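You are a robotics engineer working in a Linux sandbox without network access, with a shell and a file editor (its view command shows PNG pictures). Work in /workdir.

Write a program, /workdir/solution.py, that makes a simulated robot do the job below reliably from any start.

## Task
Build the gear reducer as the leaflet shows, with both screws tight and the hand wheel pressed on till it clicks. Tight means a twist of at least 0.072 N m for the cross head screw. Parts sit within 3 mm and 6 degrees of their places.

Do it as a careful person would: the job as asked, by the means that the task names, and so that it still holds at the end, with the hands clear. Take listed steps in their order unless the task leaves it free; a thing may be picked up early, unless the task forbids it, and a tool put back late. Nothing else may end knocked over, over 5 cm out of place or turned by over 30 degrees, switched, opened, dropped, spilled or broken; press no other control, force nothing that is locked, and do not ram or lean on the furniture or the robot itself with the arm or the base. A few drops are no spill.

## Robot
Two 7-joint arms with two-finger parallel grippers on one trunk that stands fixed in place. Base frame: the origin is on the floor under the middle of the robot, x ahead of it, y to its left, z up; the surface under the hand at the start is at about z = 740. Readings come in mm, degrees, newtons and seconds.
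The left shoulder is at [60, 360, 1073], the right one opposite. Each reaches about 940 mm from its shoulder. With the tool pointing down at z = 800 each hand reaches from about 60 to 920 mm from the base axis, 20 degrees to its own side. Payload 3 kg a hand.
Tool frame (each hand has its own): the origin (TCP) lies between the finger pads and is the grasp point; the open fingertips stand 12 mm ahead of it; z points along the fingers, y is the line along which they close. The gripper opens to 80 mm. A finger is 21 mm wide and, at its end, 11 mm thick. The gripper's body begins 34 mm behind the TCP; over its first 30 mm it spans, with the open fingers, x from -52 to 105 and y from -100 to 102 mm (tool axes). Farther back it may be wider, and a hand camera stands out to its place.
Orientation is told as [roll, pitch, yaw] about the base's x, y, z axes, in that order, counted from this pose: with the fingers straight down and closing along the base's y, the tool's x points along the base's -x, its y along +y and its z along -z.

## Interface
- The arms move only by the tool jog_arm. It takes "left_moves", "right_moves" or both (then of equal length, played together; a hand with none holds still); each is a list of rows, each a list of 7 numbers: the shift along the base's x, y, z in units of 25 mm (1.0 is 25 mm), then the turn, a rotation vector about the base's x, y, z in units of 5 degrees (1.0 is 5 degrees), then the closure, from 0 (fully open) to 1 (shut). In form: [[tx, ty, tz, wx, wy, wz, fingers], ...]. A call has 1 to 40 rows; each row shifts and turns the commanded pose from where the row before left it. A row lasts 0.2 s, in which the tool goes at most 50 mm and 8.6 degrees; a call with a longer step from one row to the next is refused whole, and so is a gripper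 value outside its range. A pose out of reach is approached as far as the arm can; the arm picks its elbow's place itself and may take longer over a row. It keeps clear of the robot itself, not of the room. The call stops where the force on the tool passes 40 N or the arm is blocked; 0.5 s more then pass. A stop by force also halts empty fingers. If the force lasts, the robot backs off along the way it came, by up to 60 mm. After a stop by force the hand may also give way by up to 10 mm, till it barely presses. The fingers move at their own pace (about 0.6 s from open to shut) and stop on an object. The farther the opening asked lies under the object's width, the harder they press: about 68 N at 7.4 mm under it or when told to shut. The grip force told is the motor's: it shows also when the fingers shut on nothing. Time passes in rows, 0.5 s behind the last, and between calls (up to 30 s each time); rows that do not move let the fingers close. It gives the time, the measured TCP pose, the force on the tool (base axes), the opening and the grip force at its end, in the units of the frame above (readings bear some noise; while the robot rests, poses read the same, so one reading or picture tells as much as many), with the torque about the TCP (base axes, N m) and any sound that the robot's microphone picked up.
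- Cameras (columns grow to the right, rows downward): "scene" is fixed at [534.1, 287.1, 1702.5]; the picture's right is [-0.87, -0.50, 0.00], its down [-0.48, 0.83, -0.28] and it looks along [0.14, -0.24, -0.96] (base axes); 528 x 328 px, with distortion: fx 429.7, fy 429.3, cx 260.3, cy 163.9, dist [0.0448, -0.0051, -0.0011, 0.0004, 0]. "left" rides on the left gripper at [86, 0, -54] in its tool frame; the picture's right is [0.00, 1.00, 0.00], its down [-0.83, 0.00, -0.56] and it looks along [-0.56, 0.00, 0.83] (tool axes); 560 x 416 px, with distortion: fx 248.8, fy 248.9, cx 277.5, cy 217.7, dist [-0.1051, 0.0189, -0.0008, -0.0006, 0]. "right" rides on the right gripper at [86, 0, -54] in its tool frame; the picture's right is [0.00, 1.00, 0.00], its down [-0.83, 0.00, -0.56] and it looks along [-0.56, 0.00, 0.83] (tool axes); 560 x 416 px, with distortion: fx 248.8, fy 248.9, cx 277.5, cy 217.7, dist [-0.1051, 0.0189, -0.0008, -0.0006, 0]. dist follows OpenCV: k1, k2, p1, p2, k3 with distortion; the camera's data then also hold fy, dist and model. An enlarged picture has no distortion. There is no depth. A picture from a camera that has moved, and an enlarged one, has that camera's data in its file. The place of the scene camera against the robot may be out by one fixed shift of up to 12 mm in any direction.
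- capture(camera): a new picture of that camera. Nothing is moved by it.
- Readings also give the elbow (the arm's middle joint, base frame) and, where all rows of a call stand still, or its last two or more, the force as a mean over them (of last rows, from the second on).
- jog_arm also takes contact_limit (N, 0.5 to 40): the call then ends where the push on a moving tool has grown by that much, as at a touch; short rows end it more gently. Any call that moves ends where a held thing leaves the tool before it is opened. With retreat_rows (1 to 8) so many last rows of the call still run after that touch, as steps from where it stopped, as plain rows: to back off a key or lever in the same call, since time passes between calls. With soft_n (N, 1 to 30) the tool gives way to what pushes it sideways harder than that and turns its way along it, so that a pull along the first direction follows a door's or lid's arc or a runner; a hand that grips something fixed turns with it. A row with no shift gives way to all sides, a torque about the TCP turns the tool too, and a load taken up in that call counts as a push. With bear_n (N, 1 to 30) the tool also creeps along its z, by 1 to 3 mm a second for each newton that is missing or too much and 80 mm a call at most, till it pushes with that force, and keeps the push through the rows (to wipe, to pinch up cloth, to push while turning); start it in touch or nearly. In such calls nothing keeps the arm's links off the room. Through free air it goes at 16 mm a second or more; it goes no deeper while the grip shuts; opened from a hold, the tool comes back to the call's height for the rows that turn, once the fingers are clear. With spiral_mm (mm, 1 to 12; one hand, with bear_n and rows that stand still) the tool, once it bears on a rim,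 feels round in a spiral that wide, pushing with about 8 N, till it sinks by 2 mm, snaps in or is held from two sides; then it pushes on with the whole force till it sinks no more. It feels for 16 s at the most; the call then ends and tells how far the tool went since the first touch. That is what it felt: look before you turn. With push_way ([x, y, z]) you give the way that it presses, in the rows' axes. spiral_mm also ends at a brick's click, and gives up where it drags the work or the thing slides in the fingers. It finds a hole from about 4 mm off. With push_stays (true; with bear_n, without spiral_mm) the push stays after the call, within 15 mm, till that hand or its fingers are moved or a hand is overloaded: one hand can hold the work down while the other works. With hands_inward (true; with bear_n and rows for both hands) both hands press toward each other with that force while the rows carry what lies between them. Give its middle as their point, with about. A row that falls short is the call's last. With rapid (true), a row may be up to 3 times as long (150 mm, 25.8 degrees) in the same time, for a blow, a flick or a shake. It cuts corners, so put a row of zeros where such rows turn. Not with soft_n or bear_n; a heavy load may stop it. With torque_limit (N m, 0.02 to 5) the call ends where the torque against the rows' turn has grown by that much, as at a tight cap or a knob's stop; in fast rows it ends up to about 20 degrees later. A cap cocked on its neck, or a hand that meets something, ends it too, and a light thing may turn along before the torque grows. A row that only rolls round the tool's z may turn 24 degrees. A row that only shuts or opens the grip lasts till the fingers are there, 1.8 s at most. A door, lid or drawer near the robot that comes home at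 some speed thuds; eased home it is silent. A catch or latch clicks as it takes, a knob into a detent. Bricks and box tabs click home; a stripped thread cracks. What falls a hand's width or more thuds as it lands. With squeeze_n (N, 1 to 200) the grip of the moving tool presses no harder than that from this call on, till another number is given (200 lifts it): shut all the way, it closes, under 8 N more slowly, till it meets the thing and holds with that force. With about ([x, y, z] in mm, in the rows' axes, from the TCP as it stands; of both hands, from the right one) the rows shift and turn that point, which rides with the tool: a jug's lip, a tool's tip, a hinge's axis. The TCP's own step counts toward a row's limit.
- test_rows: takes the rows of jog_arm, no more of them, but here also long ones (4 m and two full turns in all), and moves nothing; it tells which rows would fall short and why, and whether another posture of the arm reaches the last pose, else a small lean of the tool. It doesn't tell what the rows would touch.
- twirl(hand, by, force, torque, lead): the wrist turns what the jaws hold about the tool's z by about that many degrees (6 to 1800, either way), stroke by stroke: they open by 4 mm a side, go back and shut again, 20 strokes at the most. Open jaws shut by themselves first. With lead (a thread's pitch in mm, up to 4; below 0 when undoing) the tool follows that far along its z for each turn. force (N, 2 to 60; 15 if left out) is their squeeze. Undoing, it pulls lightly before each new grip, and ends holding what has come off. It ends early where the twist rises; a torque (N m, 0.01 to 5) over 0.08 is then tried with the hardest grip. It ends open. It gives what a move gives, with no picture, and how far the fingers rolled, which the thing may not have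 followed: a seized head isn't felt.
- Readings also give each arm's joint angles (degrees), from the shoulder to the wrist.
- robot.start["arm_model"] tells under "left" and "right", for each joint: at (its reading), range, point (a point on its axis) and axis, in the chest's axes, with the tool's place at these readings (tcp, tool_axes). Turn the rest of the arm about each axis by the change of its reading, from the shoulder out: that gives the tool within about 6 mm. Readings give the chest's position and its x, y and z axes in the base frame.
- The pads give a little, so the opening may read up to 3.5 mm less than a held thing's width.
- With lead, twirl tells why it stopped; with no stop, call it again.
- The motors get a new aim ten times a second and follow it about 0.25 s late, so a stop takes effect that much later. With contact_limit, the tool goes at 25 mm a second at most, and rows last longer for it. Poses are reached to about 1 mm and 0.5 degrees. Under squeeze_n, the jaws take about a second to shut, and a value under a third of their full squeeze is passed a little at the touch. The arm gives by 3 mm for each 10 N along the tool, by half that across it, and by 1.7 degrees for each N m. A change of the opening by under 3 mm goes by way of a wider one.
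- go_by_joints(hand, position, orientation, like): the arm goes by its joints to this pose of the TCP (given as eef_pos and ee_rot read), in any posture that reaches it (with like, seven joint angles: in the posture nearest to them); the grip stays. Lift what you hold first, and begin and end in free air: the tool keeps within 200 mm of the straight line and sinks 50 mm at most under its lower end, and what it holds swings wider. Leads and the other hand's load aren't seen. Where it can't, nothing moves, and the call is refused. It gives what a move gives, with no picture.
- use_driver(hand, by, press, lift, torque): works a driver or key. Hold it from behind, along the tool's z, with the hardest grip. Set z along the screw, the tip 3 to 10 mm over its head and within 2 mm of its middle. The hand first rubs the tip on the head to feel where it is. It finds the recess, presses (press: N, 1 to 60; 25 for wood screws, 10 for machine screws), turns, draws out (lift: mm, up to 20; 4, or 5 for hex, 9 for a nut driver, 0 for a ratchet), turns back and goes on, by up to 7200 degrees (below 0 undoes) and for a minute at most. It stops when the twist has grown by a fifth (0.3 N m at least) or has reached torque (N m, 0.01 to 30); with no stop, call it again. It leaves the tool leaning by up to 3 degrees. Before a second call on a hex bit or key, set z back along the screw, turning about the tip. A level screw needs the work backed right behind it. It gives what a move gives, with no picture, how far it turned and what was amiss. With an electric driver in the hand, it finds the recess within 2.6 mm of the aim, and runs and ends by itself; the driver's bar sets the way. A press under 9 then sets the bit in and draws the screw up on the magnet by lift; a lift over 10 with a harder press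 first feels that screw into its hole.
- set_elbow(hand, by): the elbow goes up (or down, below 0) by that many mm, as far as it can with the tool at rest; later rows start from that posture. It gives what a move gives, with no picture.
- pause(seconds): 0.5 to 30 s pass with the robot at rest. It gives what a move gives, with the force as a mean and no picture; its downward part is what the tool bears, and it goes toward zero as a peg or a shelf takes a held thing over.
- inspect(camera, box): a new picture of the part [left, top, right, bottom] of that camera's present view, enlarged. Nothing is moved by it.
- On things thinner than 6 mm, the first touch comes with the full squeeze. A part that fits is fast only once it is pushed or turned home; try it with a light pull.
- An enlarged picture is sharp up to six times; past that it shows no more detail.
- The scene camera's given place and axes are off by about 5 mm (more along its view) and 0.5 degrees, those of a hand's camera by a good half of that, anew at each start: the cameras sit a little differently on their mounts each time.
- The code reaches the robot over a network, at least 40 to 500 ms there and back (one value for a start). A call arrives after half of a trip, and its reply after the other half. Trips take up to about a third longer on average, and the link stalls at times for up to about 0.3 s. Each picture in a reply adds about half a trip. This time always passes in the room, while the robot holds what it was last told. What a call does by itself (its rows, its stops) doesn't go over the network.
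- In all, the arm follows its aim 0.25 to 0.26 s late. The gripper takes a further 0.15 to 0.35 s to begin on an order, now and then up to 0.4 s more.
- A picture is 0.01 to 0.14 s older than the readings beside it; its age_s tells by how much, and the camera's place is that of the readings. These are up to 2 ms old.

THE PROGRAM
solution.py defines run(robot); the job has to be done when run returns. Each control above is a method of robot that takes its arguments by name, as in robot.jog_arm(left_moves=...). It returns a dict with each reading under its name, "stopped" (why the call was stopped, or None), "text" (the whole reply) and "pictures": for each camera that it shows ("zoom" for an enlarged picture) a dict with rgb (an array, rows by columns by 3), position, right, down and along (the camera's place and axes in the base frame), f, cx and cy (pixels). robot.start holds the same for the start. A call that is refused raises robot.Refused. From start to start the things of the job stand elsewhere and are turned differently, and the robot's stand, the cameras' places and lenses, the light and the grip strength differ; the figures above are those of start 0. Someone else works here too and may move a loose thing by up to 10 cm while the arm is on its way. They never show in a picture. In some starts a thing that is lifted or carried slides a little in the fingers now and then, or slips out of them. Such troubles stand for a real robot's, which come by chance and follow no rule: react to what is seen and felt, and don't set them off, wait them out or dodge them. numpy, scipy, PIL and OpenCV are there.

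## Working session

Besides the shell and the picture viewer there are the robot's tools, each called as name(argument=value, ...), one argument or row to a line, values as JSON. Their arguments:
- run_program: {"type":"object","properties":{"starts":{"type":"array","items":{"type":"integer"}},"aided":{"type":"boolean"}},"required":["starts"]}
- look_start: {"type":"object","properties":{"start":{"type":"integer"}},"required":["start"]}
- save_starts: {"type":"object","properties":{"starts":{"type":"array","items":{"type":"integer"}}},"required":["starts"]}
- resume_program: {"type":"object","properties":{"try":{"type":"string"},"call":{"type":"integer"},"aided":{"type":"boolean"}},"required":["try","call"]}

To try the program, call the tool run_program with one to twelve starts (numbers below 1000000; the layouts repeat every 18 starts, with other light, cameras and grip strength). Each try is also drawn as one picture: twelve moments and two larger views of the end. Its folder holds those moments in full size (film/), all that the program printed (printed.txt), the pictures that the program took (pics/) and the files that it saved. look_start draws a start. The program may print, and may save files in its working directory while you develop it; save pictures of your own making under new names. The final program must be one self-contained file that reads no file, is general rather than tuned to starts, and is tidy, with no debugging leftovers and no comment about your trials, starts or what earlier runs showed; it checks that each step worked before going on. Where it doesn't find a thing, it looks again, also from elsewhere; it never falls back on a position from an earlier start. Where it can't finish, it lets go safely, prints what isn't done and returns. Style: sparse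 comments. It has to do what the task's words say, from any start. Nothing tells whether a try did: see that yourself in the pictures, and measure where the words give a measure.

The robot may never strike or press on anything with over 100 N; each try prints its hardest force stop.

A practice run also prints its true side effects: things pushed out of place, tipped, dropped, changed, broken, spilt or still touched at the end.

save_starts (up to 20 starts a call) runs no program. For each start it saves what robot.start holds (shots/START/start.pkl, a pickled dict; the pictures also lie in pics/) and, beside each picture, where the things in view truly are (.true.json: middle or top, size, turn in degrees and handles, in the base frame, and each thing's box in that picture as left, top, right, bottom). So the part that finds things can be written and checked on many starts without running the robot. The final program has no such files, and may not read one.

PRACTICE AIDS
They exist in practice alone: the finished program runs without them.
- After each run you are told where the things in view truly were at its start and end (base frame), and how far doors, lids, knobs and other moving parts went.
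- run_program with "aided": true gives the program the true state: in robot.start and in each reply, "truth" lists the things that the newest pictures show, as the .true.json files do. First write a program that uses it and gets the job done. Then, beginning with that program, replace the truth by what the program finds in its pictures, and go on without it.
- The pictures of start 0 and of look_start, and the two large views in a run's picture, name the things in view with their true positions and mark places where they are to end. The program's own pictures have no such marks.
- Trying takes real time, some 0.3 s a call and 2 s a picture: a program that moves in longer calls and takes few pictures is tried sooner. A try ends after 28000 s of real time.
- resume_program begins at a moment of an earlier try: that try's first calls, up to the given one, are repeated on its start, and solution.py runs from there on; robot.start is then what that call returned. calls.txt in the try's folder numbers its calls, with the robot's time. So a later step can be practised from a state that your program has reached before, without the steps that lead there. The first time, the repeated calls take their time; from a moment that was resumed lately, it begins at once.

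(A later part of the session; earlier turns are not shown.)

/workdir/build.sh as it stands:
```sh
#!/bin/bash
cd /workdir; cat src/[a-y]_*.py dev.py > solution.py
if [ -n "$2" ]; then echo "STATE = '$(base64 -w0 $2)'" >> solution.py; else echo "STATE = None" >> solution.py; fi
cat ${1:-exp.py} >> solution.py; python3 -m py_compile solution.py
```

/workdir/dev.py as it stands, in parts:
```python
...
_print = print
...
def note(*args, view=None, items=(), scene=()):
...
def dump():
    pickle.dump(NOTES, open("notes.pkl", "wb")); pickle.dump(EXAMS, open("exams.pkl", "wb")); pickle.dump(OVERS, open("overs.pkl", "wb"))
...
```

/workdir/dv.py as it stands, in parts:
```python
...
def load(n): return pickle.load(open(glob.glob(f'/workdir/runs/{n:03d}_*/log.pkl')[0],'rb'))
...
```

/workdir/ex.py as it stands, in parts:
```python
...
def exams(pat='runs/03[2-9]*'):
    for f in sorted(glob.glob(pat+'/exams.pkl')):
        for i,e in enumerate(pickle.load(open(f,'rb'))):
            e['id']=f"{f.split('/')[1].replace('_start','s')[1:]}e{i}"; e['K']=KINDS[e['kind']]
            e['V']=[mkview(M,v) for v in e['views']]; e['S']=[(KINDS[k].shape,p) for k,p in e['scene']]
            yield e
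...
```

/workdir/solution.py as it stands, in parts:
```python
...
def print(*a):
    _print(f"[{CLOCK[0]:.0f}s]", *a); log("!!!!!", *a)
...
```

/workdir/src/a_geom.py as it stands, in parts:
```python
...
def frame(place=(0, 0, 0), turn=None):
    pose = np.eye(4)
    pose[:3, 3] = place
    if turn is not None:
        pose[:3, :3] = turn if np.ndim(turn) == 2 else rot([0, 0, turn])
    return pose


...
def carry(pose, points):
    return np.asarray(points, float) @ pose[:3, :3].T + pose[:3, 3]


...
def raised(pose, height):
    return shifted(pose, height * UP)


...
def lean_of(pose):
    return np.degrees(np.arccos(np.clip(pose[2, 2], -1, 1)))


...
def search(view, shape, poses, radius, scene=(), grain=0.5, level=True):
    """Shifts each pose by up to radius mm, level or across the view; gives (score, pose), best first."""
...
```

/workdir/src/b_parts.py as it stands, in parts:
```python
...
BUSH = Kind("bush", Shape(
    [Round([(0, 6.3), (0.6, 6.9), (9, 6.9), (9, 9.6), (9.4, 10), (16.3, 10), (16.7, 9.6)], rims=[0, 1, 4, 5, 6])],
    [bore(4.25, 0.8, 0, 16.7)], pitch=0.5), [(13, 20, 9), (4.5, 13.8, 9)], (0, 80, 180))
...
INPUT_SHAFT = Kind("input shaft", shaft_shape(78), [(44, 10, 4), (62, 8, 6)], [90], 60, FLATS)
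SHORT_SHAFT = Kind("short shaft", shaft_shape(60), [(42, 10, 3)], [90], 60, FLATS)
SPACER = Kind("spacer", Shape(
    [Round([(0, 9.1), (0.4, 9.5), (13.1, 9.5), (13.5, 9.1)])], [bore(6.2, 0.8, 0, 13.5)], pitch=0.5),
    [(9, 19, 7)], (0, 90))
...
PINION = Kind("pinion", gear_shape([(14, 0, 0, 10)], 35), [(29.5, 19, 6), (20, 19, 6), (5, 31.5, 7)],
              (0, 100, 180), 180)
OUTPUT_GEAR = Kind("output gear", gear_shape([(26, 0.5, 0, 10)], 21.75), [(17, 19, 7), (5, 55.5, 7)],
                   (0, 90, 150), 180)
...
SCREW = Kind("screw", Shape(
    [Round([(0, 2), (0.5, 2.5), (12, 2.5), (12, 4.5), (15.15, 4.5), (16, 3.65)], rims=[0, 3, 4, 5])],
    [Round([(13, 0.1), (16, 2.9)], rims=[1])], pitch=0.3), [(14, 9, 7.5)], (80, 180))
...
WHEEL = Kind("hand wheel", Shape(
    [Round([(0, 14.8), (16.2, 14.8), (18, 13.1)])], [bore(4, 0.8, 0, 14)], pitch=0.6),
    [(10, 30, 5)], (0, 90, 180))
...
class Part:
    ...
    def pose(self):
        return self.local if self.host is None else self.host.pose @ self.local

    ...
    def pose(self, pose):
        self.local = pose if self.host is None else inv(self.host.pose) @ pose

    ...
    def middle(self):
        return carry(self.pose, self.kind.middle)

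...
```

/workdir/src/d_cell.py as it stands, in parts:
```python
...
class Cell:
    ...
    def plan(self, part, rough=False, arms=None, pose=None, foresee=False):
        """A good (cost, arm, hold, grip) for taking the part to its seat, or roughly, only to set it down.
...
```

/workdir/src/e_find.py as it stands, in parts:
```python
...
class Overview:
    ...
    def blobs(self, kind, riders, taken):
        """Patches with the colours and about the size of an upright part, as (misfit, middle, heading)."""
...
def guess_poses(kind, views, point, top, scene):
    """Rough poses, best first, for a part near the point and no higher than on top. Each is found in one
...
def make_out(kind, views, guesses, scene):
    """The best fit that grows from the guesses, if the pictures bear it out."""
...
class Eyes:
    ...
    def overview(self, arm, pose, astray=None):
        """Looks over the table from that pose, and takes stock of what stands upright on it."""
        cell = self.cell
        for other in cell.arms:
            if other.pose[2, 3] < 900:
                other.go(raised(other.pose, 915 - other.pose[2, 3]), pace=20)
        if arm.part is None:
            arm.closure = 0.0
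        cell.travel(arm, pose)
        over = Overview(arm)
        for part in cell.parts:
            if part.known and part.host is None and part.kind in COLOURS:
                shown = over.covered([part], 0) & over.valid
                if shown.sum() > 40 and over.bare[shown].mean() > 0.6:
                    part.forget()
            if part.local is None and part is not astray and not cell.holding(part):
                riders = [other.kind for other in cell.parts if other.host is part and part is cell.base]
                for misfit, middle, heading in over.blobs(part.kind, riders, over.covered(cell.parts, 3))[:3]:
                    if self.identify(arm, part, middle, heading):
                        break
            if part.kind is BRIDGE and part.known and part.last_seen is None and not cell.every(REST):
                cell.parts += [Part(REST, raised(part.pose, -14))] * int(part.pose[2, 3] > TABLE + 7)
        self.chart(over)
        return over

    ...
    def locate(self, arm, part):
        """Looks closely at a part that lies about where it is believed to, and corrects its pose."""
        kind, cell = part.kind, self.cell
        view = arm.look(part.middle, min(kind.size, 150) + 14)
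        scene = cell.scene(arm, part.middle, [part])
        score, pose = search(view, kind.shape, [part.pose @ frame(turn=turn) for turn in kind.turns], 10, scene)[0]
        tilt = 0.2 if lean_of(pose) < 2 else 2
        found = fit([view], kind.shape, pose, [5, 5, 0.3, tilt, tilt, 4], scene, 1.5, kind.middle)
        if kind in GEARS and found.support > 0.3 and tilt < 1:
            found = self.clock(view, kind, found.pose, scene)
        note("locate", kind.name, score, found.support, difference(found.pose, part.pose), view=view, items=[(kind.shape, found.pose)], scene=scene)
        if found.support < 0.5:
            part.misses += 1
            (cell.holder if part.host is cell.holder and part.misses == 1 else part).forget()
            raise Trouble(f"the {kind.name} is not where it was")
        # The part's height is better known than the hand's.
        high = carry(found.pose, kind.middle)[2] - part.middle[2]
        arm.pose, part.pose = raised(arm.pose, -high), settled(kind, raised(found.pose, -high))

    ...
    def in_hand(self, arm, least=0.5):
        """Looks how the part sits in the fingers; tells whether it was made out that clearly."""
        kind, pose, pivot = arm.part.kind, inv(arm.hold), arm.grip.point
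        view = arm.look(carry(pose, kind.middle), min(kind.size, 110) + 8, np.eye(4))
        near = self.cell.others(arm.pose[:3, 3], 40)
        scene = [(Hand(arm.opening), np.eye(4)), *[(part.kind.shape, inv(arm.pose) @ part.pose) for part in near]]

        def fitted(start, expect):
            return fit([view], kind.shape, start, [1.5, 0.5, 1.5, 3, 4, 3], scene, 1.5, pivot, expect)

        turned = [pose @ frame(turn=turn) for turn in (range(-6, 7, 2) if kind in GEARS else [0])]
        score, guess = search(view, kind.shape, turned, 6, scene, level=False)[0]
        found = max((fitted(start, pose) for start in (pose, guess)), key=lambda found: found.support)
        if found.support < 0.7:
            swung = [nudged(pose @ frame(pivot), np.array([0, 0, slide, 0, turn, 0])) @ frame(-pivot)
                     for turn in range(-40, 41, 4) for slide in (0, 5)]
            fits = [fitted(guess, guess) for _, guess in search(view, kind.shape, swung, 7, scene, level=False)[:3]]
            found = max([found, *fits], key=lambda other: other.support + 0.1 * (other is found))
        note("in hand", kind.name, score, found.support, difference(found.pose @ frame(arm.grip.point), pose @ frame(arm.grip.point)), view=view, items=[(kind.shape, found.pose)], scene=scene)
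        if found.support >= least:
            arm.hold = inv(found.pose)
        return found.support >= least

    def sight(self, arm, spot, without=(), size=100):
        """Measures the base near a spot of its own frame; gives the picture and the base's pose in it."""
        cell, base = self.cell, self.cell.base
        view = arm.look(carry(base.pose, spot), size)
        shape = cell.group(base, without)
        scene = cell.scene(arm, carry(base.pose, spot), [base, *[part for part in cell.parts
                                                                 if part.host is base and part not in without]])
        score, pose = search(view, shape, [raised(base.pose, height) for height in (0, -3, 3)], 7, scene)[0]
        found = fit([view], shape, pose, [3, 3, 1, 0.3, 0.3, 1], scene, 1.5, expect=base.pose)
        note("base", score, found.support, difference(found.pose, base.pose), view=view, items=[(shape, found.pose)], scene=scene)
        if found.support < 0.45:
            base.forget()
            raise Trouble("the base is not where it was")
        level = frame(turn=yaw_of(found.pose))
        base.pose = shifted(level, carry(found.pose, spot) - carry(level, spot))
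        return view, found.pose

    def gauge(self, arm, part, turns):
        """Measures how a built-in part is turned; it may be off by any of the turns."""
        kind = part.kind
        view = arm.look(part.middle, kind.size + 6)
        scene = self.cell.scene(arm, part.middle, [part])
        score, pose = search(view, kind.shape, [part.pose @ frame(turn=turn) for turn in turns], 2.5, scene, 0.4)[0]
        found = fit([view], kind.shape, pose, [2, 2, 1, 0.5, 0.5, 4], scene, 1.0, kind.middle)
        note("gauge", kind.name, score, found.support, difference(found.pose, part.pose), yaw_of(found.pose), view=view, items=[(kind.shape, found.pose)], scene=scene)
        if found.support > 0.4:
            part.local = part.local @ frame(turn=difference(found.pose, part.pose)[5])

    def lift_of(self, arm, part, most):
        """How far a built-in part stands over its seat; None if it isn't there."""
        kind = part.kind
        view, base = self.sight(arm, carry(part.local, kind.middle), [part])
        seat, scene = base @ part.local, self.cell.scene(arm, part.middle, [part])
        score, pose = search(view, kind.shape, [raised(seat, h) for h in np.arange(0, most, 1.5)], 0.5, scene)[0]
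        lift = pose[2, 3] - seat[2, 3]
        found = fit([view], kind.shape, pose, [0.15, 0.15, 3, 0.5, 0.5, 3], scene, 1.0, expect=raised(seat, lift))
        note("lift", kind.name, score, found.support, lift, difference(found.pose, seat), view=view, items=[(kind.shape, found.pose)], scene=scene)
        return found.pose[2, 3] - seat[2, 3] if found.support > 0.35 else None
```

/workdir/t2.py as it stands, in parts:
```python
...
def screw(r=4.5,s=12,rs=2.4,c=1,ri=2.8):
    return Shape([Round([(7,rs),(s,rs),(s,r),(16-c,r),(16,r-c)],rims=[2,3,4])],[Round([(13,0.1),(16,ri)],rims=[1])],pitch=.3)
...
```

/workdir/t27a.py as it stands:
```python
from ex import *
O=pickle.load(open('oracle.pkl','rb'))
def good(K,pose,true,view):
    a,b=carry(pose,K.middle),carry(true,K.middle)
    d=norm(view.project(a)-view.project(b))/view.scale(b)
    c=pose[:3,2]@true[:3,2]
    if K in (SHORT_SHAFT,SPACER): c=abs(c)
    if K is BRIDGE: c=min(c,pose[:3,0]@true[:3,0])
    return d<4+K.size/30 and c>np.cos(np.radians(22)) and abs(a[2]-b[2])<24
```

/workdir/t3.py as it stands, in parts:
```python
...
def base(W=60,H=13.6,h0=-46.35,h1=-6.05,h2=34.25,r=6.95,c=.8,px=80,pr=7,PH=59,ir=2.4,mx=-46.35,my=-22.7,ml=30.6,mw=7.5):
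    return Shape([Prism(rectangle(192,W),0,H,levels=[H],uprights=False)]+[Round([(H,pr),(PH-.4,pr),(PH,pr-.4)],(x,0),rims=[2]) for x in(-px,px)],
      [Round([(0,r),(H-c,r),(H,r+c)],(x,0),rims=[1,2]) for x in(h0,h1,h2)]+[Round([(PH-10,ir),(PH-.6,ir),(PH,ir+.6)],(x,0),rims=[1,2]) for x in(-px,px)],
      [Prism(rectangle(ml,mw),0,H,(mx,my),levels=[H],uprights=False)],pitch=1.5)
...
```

```bash
cd /workdir && cat src/f_job.py dev.py exp0.py exp3.py exp4.py lg.sh
```

```text
# ---------------------------------------------------------------- the job

SCREW_TORQUE = 0.13
STROKE = 240


class Job:
    def __init__(self, robot):
        self.robot = robot
        self.cell = Cell(robot)
        self.eyes = Eyes(self.cell)
        self.base = self.cell.base

    def steps(self):
        """The leaflet's steps, as (name, action, its arguments)."""
        *parts, wheel = kit = self.cell.kit
        first, second = self.cell.every(SCREW)
        return [("finding the parts", self.prepare),
                *[(f"making room for the {part.kind.name}", self.make_room, part) for part in kit
                  if part.kind not in (BUSH, SCREW, *SHAFTS)],
                *[(f"fitting the {part.kind.name}", self.build_in, part) for part in parts],
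                ("starting the first screw", self.start_screw, first),
                ("tightening the second screw", self.tighten, second),
                ("tightening the first screw", self.tighten, first),
                ("pressing on the hand wheel", self.build_in, wheel)]

    def persist(self, action, *arguments):
        """Repeats an action after each mishap, from the state in which that left things, while there is hope."""
        mishaps = []
        while True:
            try:
                return action(*arguments)
            except (Trouble, self.robot.Refused) as trouble:
                mishaps.append(str(trouble))
                for arm in self.cell.arms:
                    if arm.part is not None and not arm.loaded:
                        arm.part.last_seen, arm.part = arm.pose, None
                if len(mishaps) == 14 or mishaps[-5:].count(str(trouble)) == 5:
                    raise
                print(f"Trying again: {trouble}.")

    def prepare(self):
        for arm in self.cell.arms:
            if not arm.calibrate():
                arm.go(frame([600, 300 * arm.side, 1000], tool_turn(0, 10)))
                arm.calibrate()
        self.eyes.survey(list(self.cell.parts), least=3)

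    def make_room(self, part):
        """Shifts the part now if the gear train, once it stands, would bar the hand from it."""
        self.eyes.find(part)
        if self.cell.holding(part) or (not part.handy and self.cell.plan(part, foresee=True)[0] > 25):
            self.shift(part)

    def build_in(self, part):
        self.eyes.find(part)
        if part.known and self.fell_home(part):
            return
        arm = self.cell.holding(part) or self.fetch(part)
        self.let_go(arm, self.insert(arm), self.base)
        lift = self.eyes.lift_of(arm, part, part.seat.entry)
        show_truth(self.cell, "reducer base", *[n for n, k in NAMES.items() if k is part.kind], last=part)
        if lift is None or lift > 2.5:
            part.forget()
            raise Trouble(f"the {part.kind.name} is not seen in its place")
        if part.kind in SHAFTS:
            self.eyes.gauge(arm, part, range(-30, 30, 3))

    def fell_home(self, part):
        """Whether a part that was lost has turned up in its seat; it then stays there."""
        local = inv(self.base.pose) @ part.pose
        off = local[:3, 3] - part.seat.place
        if norm(off[:2]) > 3 or off[2] > 2.5 or lean_of(local) > 8 or (part.kind is BRIDGE and abs(yaw_of(local)) > 6):
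            return False
        part.local, part.host = frame(part.seat.place, yaw_of(local)), self.base
        return True

    # ------------------------------------------------------------ taking up and setting down

    def fetch(self, part):
        """Takes the part up; till a hold suits both ends of its way, it is set down handier and more upright."""
        for _ in range(6):
            upright = lean_of(part.pose) < 2
            limit = np.inf if part.kind.rests[0] or (upright and part.handy) else 25
            if (upright or part.kind not in GEARS) and self.cell.plan(part)[0] < limit:
                return self.pick(part)
            self.shift(part)
            self.eyes.find(part)
        raise Trouble(f"no hold brings the {part.kind.name} to its place")

    def shift(self, part):
        def effort(arm):
            cost, _, hold, grip = self.cell.plan(part, True, [arm])
            landings = [] if hold is None else self.cell.landings(arm, part, hold, grip, part.middle)
            return cost + landings[0][0] if landings else np.inf

        self.set_down(self.cell.holding(part) or self.pick(part, True, [min(self.cell.arms, key=effort)]))

    def pick(self, part, rough=False, arms=None):
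        cell, kind = self.cell, part.kind
        for closely in (False, True):
            cost, arm, hold, grip = cell.plan(part, rough, arms)
            if arm is None:
                part.forget()
                raise Trouble(f"there is no way to take the {kind.name}")
            arms, tool = [arm], part.pose @ hold
            # The hold counts as failed till the fingers have the part.
            part.failures.append(tool)
            arm.closure = 1 - (grip.width + 10) / 80
            cell.travel(arm, raised(tool, 45))
            if not closely:
                part.failures.pop()
                self.eyes.locate(arm, part)
        note("pick", kind.name, arm.name, cost, tool_heading(tool), tool_lean(tool), arm.spare_reach(tool), carry(inv(hold), grip.point), grip.point[2], lean_of(part.pose))
        arm.go(raised(tool, 16), pace=20)
        gap = lowest(tool, hand_boxes(grip.width + 10)) - TABLE
        if arm.touch(16 + (gap + 1.5) * (gap < 1.5), 5, 4):
            arm.move(raised(arm.pose, 0.6))
        if arm.pose[2, 3] > tool[2, 3] + 3.5:
            arm.move(raised(arm.pose, 30), pace=10)
            raise Trouble(f"the hand met something on its way to the {kind.name}")
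        arm.shut(200)
        note("gripped", arm.opening, arm.reading("force"), arm.pose[2, 3] - tool[2, 3])
        part.forget()
        if not -4.5 < arm.opening - grip.width < 3:
            arm.open_to(max(arm.opening, grip.width) + 8)
            arm.move(raised(arm.pose, 30), pace=10)
            raise Trouble(f"the fingers missed the {kind.name}")
        part.failures.pop()
        arm.part, arm.hold, arm.grip, arm.tries = part, hold, grip, 0
        arm.go(raised(arm.pose, 22), pace=10)
        return arm

    def set_down(self, arm):
        cell, part = self.cell, arm.part

        def outlook(landing):
            cost, pose = landing[0], settled(part.kind, landing[1], 25)
            ahead = cell.plan(part, pose=pose, foresee=True)[0]
            return cost + (ahead if ahead < 40 else min(ahead, 40 + min(cell.plan(part, True, pose=pose)[0], 200)))

        self.eyes.in_hand(arm)
        landings = cell.landings(arm, part, arm.hold, arm.grip, arm.pose[:3, 3])
        if not landings:
            raise Trouble(f"there is no room to set the {part.kind.name} down")
        cost, goal = min(landings[:4], key=outlook)
        note("set down", cost, goal[:3, 3], lean_of(goal))
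        part.failures.append(goal @ arm.hold)
        cell.travel(arm, raised(goal @ arm.hold, 8))
        part.failures.pop()
        self.lower(arm)

    def lower(self, arm):
        """Lets the held part down where it is, till something bears it."""
        part = arm.part
        for _ in range(8):
            if arm.bear(3) > 1.5:
                break
        self.let_go(arm, arm.pose @ inv(arm.hold))
        if lean_of(part.pose) < 10 and part.kind.rests[0] == 0:
            part.pose = frame([*part.middle[:2], TABLE], yaw_of(part.pose))
        else:
            part.forget()
        part.handy = True

    def let_go(self, arm, local, host=None):
        part = arm.part
        arm.open_to(arm.grip.width + 6)
        part.local, part.host, arm.part = local, host, None
        arm.move(raised(arm.pose, 6), raised(arm.pose, 45), pace=15)

    # ------------------------------------------------------------ putting in

    def insert(self, arm):
        """Brings the held part home; gives its pose on the base."""
        cell, eyes, base, part = self.cell, self.eyes, self.base, arm.part
        kind, seat = part.kind, part.seat
        choices = [seat.local @ frame(turn=turn) for turn in seat.turns]
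        goals = [raised(base.pose @ local, seat.drop + 2) for local in choices]
        costs = cell.awkwardness(arm, part, arm.hold, arm.grip, goals)
        arm.tries += 1
        if costs.min() == np.inf or arm.tries > 3:
            self.set_down(arm)
            raise Trouble(f"the {kind.name} can't be brought home with this hold")
        local = choices[np.argmin(costs)]
        part.failures.append(base.pose @ local @ arm.hold)
        # From straight over the base, the bridge would hide it.
        hovers = [raised(base.pose @ frame([0, aside, 0]) @ local @ arm.hold, seat.entry + 10)
                  for aside in ((50, -50) if kind is BRIDGE else [0])]
        cell.travel(arm, max(hovers, key=arm.spare_reach))
        if not eyes.in_hand(arm):
            self.set_down(arm)
            raise Trouble(f"the {kind.name} does not sit in the fingers as it should")
        eyes.sight(arm, seat.place + min(seat.entry, 20) * UP * (kind is not BRIDGE), size=max(100, 0.9 * kind.size))
        if seat.mesh:
            eyes.gauge(arm, seat.mesh[0], np.arange(-6, 6.1, 1.5))
        goal = base.pose @ local @ arm.hold
        if kind is BRIDGE:
            arm.go(raised(goal, seat.entry + 10), pace=15)
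        arm.go(raised(goal, seat.entry + 1.5), pace=4)
        if seat.mesh and self.sink(arm, goal, seat.entry, 16):
            swung = local @ frame(turn=self.mesh_swing(local, *seat.mesh))
            arm.move(arm.pose @ inv(local @ arm.hold) @ swung @ arm.hold, pace=4)
        home = self.click(arm, goal) if kind is WHEEL else self.sink(arm, raised(goal, seat.drop), seat.entry - seat.drop)
        arm.bear(1.5, 5)
        if home and kind is not WHEEL:
            eyes.in_hand(arm, 0.7)
        landed = inv(base.pose) @ arm.pose @ inv(arm.hold)
        note("landed", difference(landed, local))
        if not home or (kind is not WHEEL and (landed[2, 3] > local[2, 3] + seat.drop + 4.5 or lean_of(landed) > 15)):
            arm.move(raised(arm.pose, 8), pace=4)
            raise Trouble(f"the {kind.name} did not go home")
        return frame(seat.place, yaw_of(local if kind is BRIDGE else landed))

    @staticmethod
    def mesh_swing(local, mate, mate_teeth, own_teeth):
        """How far a gear has to turn so that its teeth stand over the gaps of its mate."""
        way = np.degrees(np.arctan2(*(local - mate.local)[1::-1, 3]))
        shares = [(heading - yaw_of(pose)) * count / 360 - phase for heading, pose, (count, phase)
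                  in ((way, mate.local, mate_teeth), (way + 180, local, own_teeth))]
        return wrap(sum(shares) - 0.5, 1) * 360 / own_teeth[0]

    def sink(self, arm, goal, rim, stop=0.0):
        """Lets the part slide down under a light push, past the rim to its seat or to that height over it."""
        def short():
            return arm.pose[2, 3] - goal[2, 3] - stop

        def glide():
            if stop:
                arm.move(raised(arm.pose, -short()), pace=4, contact_limit=6, soft_n=1)
            return stop and short() < 2

        if glide():
            return True
        for push, wiggle in ((5, 0), (6, 70), (10, 70)):
            for _ in range(6):
                felt = arm.bear(push, 8 if stop else 8 + int(max(0, short()) / 3), wiggle / max(arm.part.kind.radius, 14))
                note("bear", push, difference(arm.pose, goal), arm.reading("force"))
                if felt > 0.6 * push or (stop and short() < 10):
                    break
            if push == 5 and short() + stop > rim - max(3.5, rim / 5):
                arm.bear(8, spiral=3)
                note("spiral", difference(arm.pose, goal), arm.reading("force"))
                continue
            if short() < 2.2 or (felt < 0.6 * push and glide()):
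                break
        return short() < 3.2

    def click(self, arm, goal):
        """Presses the hand wheel on till it is heard to snap."""
        arm.heard = ""
        if self.sink(arm, raised(goal, 5), arm.part.seat.entry - 5):
            for push in (12, 20, 30):
                if "snap" in arm.heard or "click" in arm.heard:
                    break
                arm.bear(push)
                note("press", push, arm.heard, difference(arm.pose, goal), arm.reading("force"))
        return "snap" in arm.heard or "click" in arm.heard

    # ------------------------------------------------------------ the screws

    def start_screw(self, screw):
        """Turns a screw part of the way in, so that it holds the bridge but does not clamp it yet."""
        if self.turn_screw(screw, 4)[1] > 2.4:
            raise Trouble("the screw does not take its thread")

    def tighten(self, screw):
        tight, lift = self.turn_screw(screw, 10)
        if not tight or lift > 1.4:
            raise Trouble("the screw is not tight")

    def turn_screw(self, screw, strokes):
        """Turns a screw with the fingers; tells whether it took the torque, and how high it still stands."""
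        cell, base = self.cell, self.base
        if screw.host is not base:
            self.build_in(screw)
        self.eyes.find(screw)
        screw.local = frame(screw.seat.place - 3 * UP)
        arm = max(cell.arms, key=lambda arm: min(arm.spare_reach(frame(screw.middle, DOWNWARD)), 60) + arm.pose[0, 3] / 100)
        heading = arm.bearing(screw.pose) - 45 * arm.side + STROKE / 2
        arm.closure = 1 - 15 / 80
        cell.travel(arm, frame(screw.middle + 46 * UP, tool_turn(heading)))
        self.eyes.sight(arm, carry(screw.local, 12 * UP), [screw])
        arm.go(frame(screw.middle + 24 * UP, tool_turn(heading)), pace=10)
        stops = 0
        try:
            for _ in range(strokes):
                arm.swivel(wrap(heading - tool_heading(arm.pose) - STROKE / 2) + STROKE / 2, 8.4)
                # The fingertips feel for the bridge and rise off it, lest their rubbing pass for a tight screw.
                if not arm.touch(14, 3, 2):
                    raise Trouble("the fingers do not find the bridge")
                low = arm.pose[2, 3] - screw.middle[2]
                arm.move(raised(arm.pose, 1.8))
                arm.shut(35)
                if not 5 < arm.opening < 11 or norm(arm.reading("force")) > 15:
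                    raise Trouble("the fingers have no proper hold of the screw")
                arm.move(raised(arm.pose, -0.5))
                arm.swivel(-STROKE, 4 if stops else 8, torque_limit=SCREW_TORQUE)
                note("stroke", arm.opening, low, wrap(heading - tool_heading(arm.pose) - 120) + 120, arm.reading("torque"), arm.reading("force"))
                stops = stops + 1 if "torque" in (arm.reply["stopped"] or "") else 0
                arm.open_to(15)
                if stops == 2:
                    break
                arm.move(raised(arm.pose, 5))
        finally:
            arm.open_to(15)
            arm.move(raised(arm.pose, 6), raised(arm.pose, 35), pace=15)
        lift = self.eyes.lift_of(arm, screw, 6)
        show_truth(self.cell, "reducer base", "cross head screw", last=screw)
        if lift is None:
            screw.forget()
            raise Trouble("the screw is not seen in its place")
        return stops == 2, lift

    def finish(self):
        """Sets down whatever is held, and takes both hands away from the work."""
        for arm in self.cell.arms:
            for action in (self.set_down, self.lower, self.cell.park):
                try:
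                    if arm.loaded or action == self.cell.park:
                        action(arm)
                except (Trouble, self.robot.Refused) as trouble:
                    print(f"While clearing away: {trouble}.")


def run(robot):
    job = Job(robot)
    steps = job.steps()
    try:
        while steps:
            note("=====", steps[0][0])
            job.persist(*steps[0][1:])
            steps.pop(0)
        print("The reducer is built.")
    except (Trouble, robot.Refused) as trouble:
        print(f"Stopped, since {trouble}. Not done: {', '.join(step[0] for step in steps)}.")
    finally:
        job.finish()


# ---- dev hooks
import pickle, time, os
np.set_printoptions(precision=2, suppress=True, linewidth=200)
NOTES = []
def log(*a):
    with open("log.txt", "a") as f: f.write(" ".join(map(str, a)) + "\n")
_print = print
def print(*a):
    _print(f"[{CLOCK[0]:.0f}s]", *a); log("!!!!!", *a)
CLOCK = [0.0]
def note(*args, view=None, items=(), scene=()):
    txt = " ".join(f"{a:.2f}" if isinstance(a, (float, np.floating)) else str(a) for a in args)
    tag = ""
    if args[0] == "pick": LAST[0] = args[1]
    if view is not None:
        tag = f"n{len(NOTES):03d}"
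        NOTES.append(dict(txt=txt, rgb=view.rgb, f=view.f, centre=view.centre, pose=view.pose, poses=[p for _, p in items]))
        im = view.rgb.copy()
        for shape, pose in items:
            p, _ = outline(view, shape, pose, scene)
            for u, v in view.project(carry(pose, p)):
                cv2.circle(im, (int(round(u * 16)), int(round(v * 16))), 9, (255, 0, 255), -1, cv2.LINE_AA, 4)
        cv2.putText(im, txt[:60], (3, 405), 0, 0.45, (255, 255, 0), 1)
        cv2.imwrite(f"{tag}.jpg", im[:, :, ::-1])
    log(f"[{CLOCK[0]:.0f}s #{CALLS[0]}] {tag} {txt}")
EXAMS = []; STRAY = [None]; TABLECOL = {}; OVERS = []
_ov_init = Overview.__init__
def _ov(self, arm):
    _ov_init(self, arm); self.arm = dict(tool=arm.pose, opening=arm.opening)
    if hasattr(arm, "name"): TABLECOL[arm.name] = np.median(self.view.tone[self.bare & self.valid], 0)
Overview.__init__ = _ov
def keep_examine(cell, kind, views, point, top, found, scene, hunches):
    tr = [t for t in TRUTH.get("now", []) if NAMES.get(t["name"]) is kind and norm(np.subtract(t["centre"], point)[:2]) < 70]
    EXAMS.append(dict(kind=kind.name, views=[dict(rgb=v.rgb, f=v.f, centre=v.centre, pose=v.pose) for v in views], point=point, top=top,
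                      scene=[(p.kind.name, p.pose) for p in cell.parts if p.known and any(p.kind.shape is s and np.allclose(p.pose, q) for s, q in scene)],
                      found=found and found.pose, truth=tr, note=len(NOTES), hunches=hunches, stray=STRAY[0], table=TABLECOL.get(max(cell.arms, key=lambda a: a.pose[0, 3]).name)))
    for v in views:
        note("examine", len(EXAMS) - 1, kind.name, *([found.support, carry(found.pose, kind.middle), lean_of(found.pose)] if found else ["-", point]), view=v,
             items=[(kind.shape, found.pose)] if found else [], scene=scene)
    log("      truth", [(t["centre"], t["yaw"], t["tilt"]) for t in tr])
JOB = []; DROPS = {}; RNG = [None]
_job_init = Job.__init__
def _init(self, robot):
    _job_init(self, robot); JOB.append(self)
Job.__init__ = _init
def inject(f, k):
    """opens the fingers in mid carry"""
    if not JOB or not DROPS or set(k) - {"left_moves", "right_moves"}: return None
    key = next(iter(k)); arm = JOB[0].cell.arms[key[0] == "r"]; rows = k[key]
    if arm.part is None or rows[0][6] != 1.0: return None
    i = JOB[0].cell.kit.index(arm.part)
    if i not in DROPS: return None
    moving = [n for n, r in enumerate(rows) if norm(r[:6]) > 0.01]
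    if DROPS[i] >= len(moving):
        DROPS[i] -= len(moving); return None
    n = moving[DROPS.pop(i)]
    wide = 1 - (arm.grip.width + 5) / 80
    if n: f(**{key: rows[:n]})
    f(**{key: [[*(np.array(r[:6]) * 0.5).tolist(), wide] for r in rows[n:n + 2]]})
    r = f(**{key: [[0, 0, 0.3, 0, 0, 0, wide]] * 2 + [[0, 0, 0, 0, 0, 0, 1.0]] * 5})
    r["stopped"] = "injected: the held thing left the tool"
    return r
CALLS = [0]; LAST = [None]
TRUTH = {}
class Spy:
    def __init__(self, robot):
        self._r = robot; self.start = robot.start; self.Refused = robot.Refused
    def __getattr__(self, name):
        f = getattr(self._r, name)
        def call(**k):
            r = (inject(f, k) if name == 'jog_arm' else None) or f(**k); CALLS[0] += 1
            CLOCK[0] = r.get("time", CLOCK[0])
            if "truth" in r: TRUTH["now"] = r["truth"]
            if name not in ("inspect", "capture"):
                extra = [l for l in r["text"].split("\n") if not l.startswith(("time", "left_", "right_", "chest", "left joints", "right joints"))]
                if extra: log(f"   <{name} #{CALLS[0]}>", " | ".join(extra)[:400])
                if r.get("stopped"):
                    h = "left" if "left_moves" in k or k.get("hand") == "left" else "right"
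                    log("      at", r[h + "_eef_pos"], r[h + "_ee_rot"], "F", r[h + "_force"], "T", r[h + "_torque"], r[h + "_opening"])
                    if "left the tool" in r["stopped"]:
                        _print(f"[{CLOCK[0]:.0f}s] SLIP", LAST[0], r[h + "_eef_pos"])
            return r
        return call
def truth(name):
    return [(t["centre"], t["yaw"], t["tilt"]) for t in TRUTH.get("now", []) if t["name"] == name]
def dump():
    pickle.dump(NOTES, open("notes.pkl", "wb")); pickle.dump(EXAMS, open("exams.pkl", "wb")); pickle.dump(OVERS, open("overs.pkl", "wb"))
NAMES = {"reducer base": BASE, "flanged bush": BUSH, "input shaft": INPUT_SHAFT, "short shaft": SHORT_SHAFT, "pinion gear": PINION,
         "double gear": DOUBLE_GEAR, "gear spacer": SPACER, "output gear": OUTPUT_GEAR, "bearing bridge": BRIDGE, "hand wheel": WHEEL}
NAMES["cross head screw"] = SCREW
def show_truth(cell, *names, last=None):
    for t in TRUTH.get("now", []):
        if t["name"] in names and (t["name"] == "reducer base" or norm(np.subtract(t["centre"], last.middle)[:2]) < 15):
            log("      truth", t["name"], t["centre"], "foot/top", t["foot_top_z"], "yaw", t["yaw"], "tilt", t["tilt"])
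_run = run
def run(robot):
    try:
        _run(Spy(robot))
    finally:
        dump()

_run0 = _run
def _run(robot):
    seed = int(abs(robot.start["right_eef_pos"][0] * 1000 + robot.start["left_eef_pos"][1] * 37)) % 100003
    rng = np.random.default_rng(seed + SALT)
    for i in rng.choice(14, NDROPS, replace=False, p=np.array([1, .7, .7, 1, 1, 1, 1, 1, 1, 1, 1, 1, 1, 1]) / 13.4):
        DROPS[int(i)] = int(rng.integers(4, 40))
    print("drops", DROPS)
    _run0(robot)
SALT, NDROPS = 0, 5
class GiveUp(Exception): pass
def stray_truth(cell, part, robot):
    for attempt in range(2):
        known = [p.middle for p in cell.every(part.kind) if p.known]
        c = [t for t in TRUTH.get("now", []) if NAMES.get(t["name"]) is part.kind and all(norm(np.subtract(t["centre"], m)) > 7 for m in known)]
        c = [t for t in c if t["centre"] not in ABANDONED]
        if c: return c[0]
        if attempt == 0:
            for a in cell.arms: cell.park(a)
            robot.capture(camera="scene")
ABANDONED = []
def _seek(self, part):
    cell = self.cell; last = part.last_seen[:3, 3]
    above = frame([np.clip(last[0] - 20, 520, 710), np.clip(last[1], -450, 520), 960], tool_turn(0))
    over = self.overview(cell.arms[int(last[1] < 0)], above, part)
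    points = over.suspects(cell, part)
    t = stray_truth(cell, part, JOB[0].robot); STRAY[0] = t
    v = over.view
    OVERS.append(dict(rgb=v.rgb, f=v.f, centre=v.centre, pose=v.pose, **over.arm, floor=cell.floor_plan.astype(np.int8), part=cell.parts.index(part), last=part.last_seen, truth=t,
                      parts=[(p.kind.name, p.local, None if p.host is None else cell.parts.index(p.host)) for p in cell.parts]))
    if t is None: raise GiveUp(f"{part.kind.name} GONE")
    c = np.array(t["centre"]); d = [round(norm((p - c)[:2])) for p in points]
    ok = self.examine(part, c + [*RNG[0].uniform(-10, 10, 2), 0])
    err = (norm(part.middle - c), lean_of(part.pose) - t["tilt"]) if ok else None
    print("EXAM", len(EXAMS) - 1, part.kind.name, t["centre"], "tilt", t["tilt"], "from last", round(norm((c - last)[:2])), "suspects", d, "err", err and np.round(err, 1))
    if not ok or err[0] > 6:
        ABANDONED.append(t["centre"]); part.forget(); part.misses = 99
        raise GiveUp(f"{part.kind.name} not made out")
    return True
Eyes.seek = _seek
def _run(robot):
    seed = int(abs(robot.start["right_eef_pos"][0] * 1000 + robot.start["left_eef_pos"][1] * 37)) % 100003
    rng = RNG[0] = np.random.default_rng(seed + SALT)
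    job = Job(robot); cell = job.cell
    for name, action, *args in job.steps():
        if "tighten" in name or "starting" in name: continue
        if action == job.build_in:
            DROPS.clear(); i = cell.kit.index(args[0])
            if i not in SKIP: DROPS[i] = int(rng.integers(4, 36))
        note("=====", name)
        try:
            job.persist(action, *args)
        except (Trouble, GiveUp, robot.Refused) as t:
            print("FAILED", name, t); DROPS.clear(); job.finish()
            for a in cell.arms: a.part = None
            args[0].forget(); cell.parts.remove(args[0])
            cell.kit[cell.kit.index(args[0])] = Part(args[0].kind, seat=args[0].seat)
SALT, SKIP = 1, (1,)
#!/bin/bash
# lg.sh dir from to
sed -e 's/  */ /g' -e 's/\[ /[/g' $1/log.txt | awk -v a="$2" -v b="$3" '{ if (match($0,/^\[[0-9]+s/)) t=substr($0,2,RLENGTH-2)+0; if (t>=a && t<=b) print }' | cut -c1-${4:-190}
```

```bash
cd /workdir && cp -r src src_bak3 && cat > strip.py <<'EOF'
import ast, glob, sys
src = "".join(open(f).read() for f in sorted(glob.glob("src/[a-y]_*.py")))
tree = ast.parse(src); drop = set()
def is_dev(e):
    if isinstance(e, ast.IfExp): return is_dev(e.body)
    return isinstance(e, ast.Call) and isinstance(e.func, ast.Name) and e.func.id in ("note", "show_truth", "keep_examine")
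for n in ast.walk(tree):
    if isinstance(n, ast.Expr) and is_dev(n.value): drop |= set(range(n.lineno, n.end_lineno + 1))
lines = [l for i, l in enumerate(src.split("\n"), 1) if i not in drop and not l.rstrip().endswith("# dev")]
out = "\n".join(lines)
open(sys.argv[1] if len(sys.argv) > 1 else "solution.py", "w").write(out)
tree = ast.parse(out)
for fn in ast.walk(tree):
    if isinstance(fn, ast.FunctionDef):
        st = {n.id for n in ast.walk(fn) if isinstance(n, ast.Name) and isinstance(n.ctx, ast.Store)} | {a.arg for a in fn.args.args}
        ld = {n.id for n in ast.walk(fn) if isinstance(n, ast.Name) and isinstance(n.ctx, ast.Load)}
        un = st - ld - {"_", "self"}
        if un: print("unused in", fn.name, un)
names = [n.name for n in ast.walk(tree) if isinstance(n, (ast.FunctionDef, ast.ClassDef))] + [t.id for n in tree.body if isinstance(n, ast.Assign) for t in ast.walk(n) if isinstance(t, ast.Name) and isinstance(t.ctx, ast.Store)]
import re
for n in set(names):
    if len(re.findall(r"\b" + n + r"\b", out)) < 2 and not n.startswith("__") and n != "run": print("never used", n)
for i, l in enumerate(lines, 1):
    if len(l) > 120: print("long", i, len(l))
print(len(lines), "lines")
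EOF
python3 strip.py /tmp/clean.py; cat t29.py ex.py oracle.py
```

```text
unused in lines {'hollow', 'eye'}
unused in lines {'hollow', 'eye'}
unused in overview {'misfit'}
unused in locate {'score'}
unused in in_hand {'score'}
unused in sight {'score'}
unused in gauge {'score'}
unused in lift_of {'score'}
unused in pick {'cost'}
unused in turn_screw {'low'}
long 955 121
long 1189 121
long 1664 122
long 1696 122
long 1735 124
1792 lines
from ex import *
import os
from t27a import O
LOG=[]; M.note=lambda *a,**k:LOG.append(a)
only=sys.argv[2:]
for n,e in enumerate(exams()):
    if not e.get('stray') or e['id'] in('32s6e10','32s6e11','32s6e12','32s6e13'): continue
    if (only and not any(o==e['id'] or o==e['kind'] for o in only)) or (int(sys.argv[1])<2 and n%2!=int(sys.argv[1])): continue
    K,views,scene,point,top=e['K'],e['V'],e['S'],e['point'],e['top']; t0=time.time(); LOG.clear()
    cf=f'cache/g{e["id"]}.pkl'
    if os.path.exists(cf): G=pickle.load(open(cf,'rb'))
    else:
        G=[search(view, K.sketch, e['hunches'], 2, scene)[0][1] for view in views if e['hunches']]+guess_poses(K,views,point,top,scene); pickle.dump(G,open(cf,'wb'))
    t1=time.time(); f=make_out(K,views,G,scene); c=np.array(e['stray']['centre'])
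    ok=f and norm(carry(f.pose,K.middle)-c)<5 and abs(lean_of(f.pose)-e['stray']['tilt'])<10
    M._print(e['id'],'ok ' if ok else 'BAD',K.name,e['stray']['tilt'],f and ((carry(f.pose,K.middle)-c).round(1).tolist(),round(lean_of(f.pose))),*[l[-1] for l in LOG],f'{t1-t0:.0f}+{time.time()-t1:.0f}s',flush=True)
from sv import *
import solution as M
from solution import *
import time
M.note=lambda *a,**k:0
KINDS={k.name:k for k in vars(M).values() if isinstance(k,Kind)}
def exams(pat='runs/03[2-9]*'):
    for f in sorted(glob.glob(pat+'/exams.pkl')):
        for i,e in enumerate(pickle.load(open(f,'rb'))):
            e['id']=f"{f.split('/')[1].replace('_start','s')[1:]}e{i}"; e['K']=KINDS[e['kind']]
            e['V']=[mkview(M,v) for v in e['views']]; e['S']=[(KINDS[k].shape,p) for k,p in e['scene']]
            yield e
def draw(e,pose,txt='',scale=0.6):
    ims=[]
    for v in e['V']:
        im=v.rgb.copy()
        if pose is not None:
            p,_=outline(v,e['K'].shape,pose,e['S'])
            for u,w in v.project(carry(pose,p)): cv2.circle(im,(int(u*16),int(w*16)),12,(255,0,255),-1,cv2.LINE_AA,4)
        ims.append(im)
    im=cv2.resize(np.hstack(ims),None,fx=scale,fy=scale,interpolation=cv2.INTER_AREA)
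    cv2.putText(im,e['id']+' '+txt,(3,14),0,0.45,(255,255,0),1); return im
if __name__=='__main__':
    ims=[draw(e,e['found'],e['kind'],0.66) for e in exams() if e['id'] in sys.argv[1:]]
    save('a.png',grid(ims,2))
from ex import *
import os
def oracle(e):
    K,t=e['K'],e['stray']; c=np.array(t['centre']); V=e['V']
    best=[]
    az=range(0,360,10) if t['tilt'] not in (0,180) or K is BRIDGE else [0]
    poses=[frame(c,rot([0,0,a])@rot([0,t['tilt'],0]))@frame(turn=s)@frame(-K.middle) for a in az for s in (range(0,360,10) if K is BRIDGE and t['tilt'] not in (0,180) else [0])]
    if K is BRIDGE: poses+=[frame(c,rot([0,0,t['yaw']+d])@rot([t['tilt'],0,0]))@frame(-K.middle) for d in (0,)]
    for v in V:
      for sc,p in search(v,K.sketch,poses,5,e['S'],grain=0.7*K.grain,level=False)[:3]:
        p=search(v,K.shape,[p@frame(turn=s) for s in K.turns],1.5,e['S'])[0][1]
        f=fit(V,K.shape,p,[2,2,2,4,4,4],e['S'],2,K.middle)
        fs=[fit([w],K.shape,f.pose,[3,3,3,2,2,2],e['S'],1.5,K.middle) for w in V]
        best.append((np.mean([x.support for x in fs])-norm(carry(f.pose,K.middle)-c)/100,f,fs))
    return max(best,key=lambda b:b[0])
if __name__=='__main__':
    O=pickle.load(open('oracle.pkl','rb')) if os.path.exists('oracle.pkl') else {}
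    for e in exams():
        if e['id'] in O or not e.get('stray'): continue
        s,f,fs=oracle(e); K=e['K']; c=np.array(e['stray']['centre'])
        O[e['id']]=f.pose
        M._print(e['id'],K.name,e['stray']['tilt'],round(lean_of(f.pose)),f'joint {f.support:.2f}',(carry(f.pose,K.middle)-c).round(1),'mono',[round(float(x.support),2) for x in fs],[round(float((carry(x.pose,K.middle)-c)[2]),1) for x in fs],flush=True)
    pickle.dump(O,open('oracle.pkl','wb'))
```

```bash
cd /workdir && python3 - <<'EOF'
import re
p='src/e_find.py'; s=open(p).read()
s=s.replace("for misfit, middle, heading in over.blobs(","for _, middle, heading in over.blobs(")
s=s.replace("score, pose = search(view, kind.shape, [part.pose @ frame(turn=turn) for turn in kind.turns], 10, scene)[0]","pose = search(view, kind.shape, [part.pose @ frame(turn=turn) for turn in kind.turns], 10, scene)[0][1]")
s=s.replace("score, guess = search(view, kind.shape, turned, 6, scene, level=False)[0]","guess = search(view, kind.shape, turned, 6, scene, level=False)[0][1]")
s=s.replace("score, pose = search(view, shape, [raised(base.pose, height) for height in (0, -3, 3)], 7, scene)[0]","pose = search(view, shape, [raised(base.pose, height) for height in (0, -3, 3)], 7, scene)[0][1]")
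s=s.replace("score, pose = search(view, kind.shape, [part.pose @ frame(turn=turn) for turn in turns], 2.5, scene, 0.4)[0]","pose = search(view, kind.shape, [part.pose @ frame(turn=turn) for turn in turns], 2.5, scene, 0.4)[0][1]")
s=s.replace("score, pose = search(view, kind.shape, [raised(seat, h) for h in np.arange(0, most, 1.5)], 0.5, scene)[0]","pose = search(view, kind.shape, [raised(seat, h) for h in np.arange(0, most, 1.5)], 0.5, scene)[0][1]")
for t in ("locate","in hand","gauge","lift"):
    s=s.replace(f'note("{t}", kind.name, score, ',f'note("{t}", kind.name, ')
s=s.replace('note("base", score, ','note("base", ')
open(p,'w').write(s)
p='src/f_job.py'; s=open(p).read()
s=s.replace("low = arm.pose[2, 3] - screw.middle[2]\n","low = arm.pose[2, 3] - screw.middle[2]  # dev\n")
s=s.replace("            cost, arm, hold, grip = cell.plan(part, rough, arms)\n","            _, arm, hold, grip = cell.plan(part, rough, arms)\n")
s=s.replace('note("pick", kind.name, arm.name, cost, ','note("pick", kind.name, arm.name, ')
open(p,'w').write(s)
EOF
./build.sh exp0.py; python3 strip.py /tmp/clean.py
cat > t30.py <<'EOF'
# negatives: look for a kind that isn't there
from ex import *
import os
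O=pickle.load(open('oracle.pkl','rb'))
LOG=[]; M.note=lambda *a,**k:LOG.append(a)
ks=[BUSH,SPACER,SCREW,SHORT_SHAFT,INPUT_SHAFT,WHEEL,PINION,OUTPUT_GEAR]
for n,e in enumerate(exams()):
    if e['id'] not in O or e['id'] in('32s6e10','32s6e11','32s6e12','32s6e13'): continue
    for K in (ks[n%8],ks[(n+3)%8]):
        views,scene,point,top=e['V'],e['S']+[(e['K'].shape,O[e['id']])],e['point'],e['top']; t0=time.time(); LOG.clear()
        cf=f'cache/n{e["id"]}{K.name}.pkl'
        if os.path.exists(cf): G=pickle.load(open(cf,'rb'))
        else:
            G=guess_poses(K,views,point,top,scene); pickle.dump(G,open(cf,'wb'))
        t1=time.time(); f=make_out(K,views,G,scene)
        M._print(e['id'],'FALSE' if f else 'none ',K.name,'beside',e['kind'],f and (carry(f.pose,K.middle).round(1).tolist(),round(lean_of(f.pose))),*[l[-1] for l in LOG],f'{t1-t0:.0f}+{time.time()-t1:.0f}s',flush=True)
EOF
OMP_NUM_THREADS=1 nohup python3 t30.py > o30.txt 2>&1 &
sleep 5
```

```text
unused in lines {'eye', 'hollow'}
unused in lines {'eye', 'hollow'}
long 955 121
long 1189 121
long 1664 122
long 1696 122
long 1735 124
1791 lines
```

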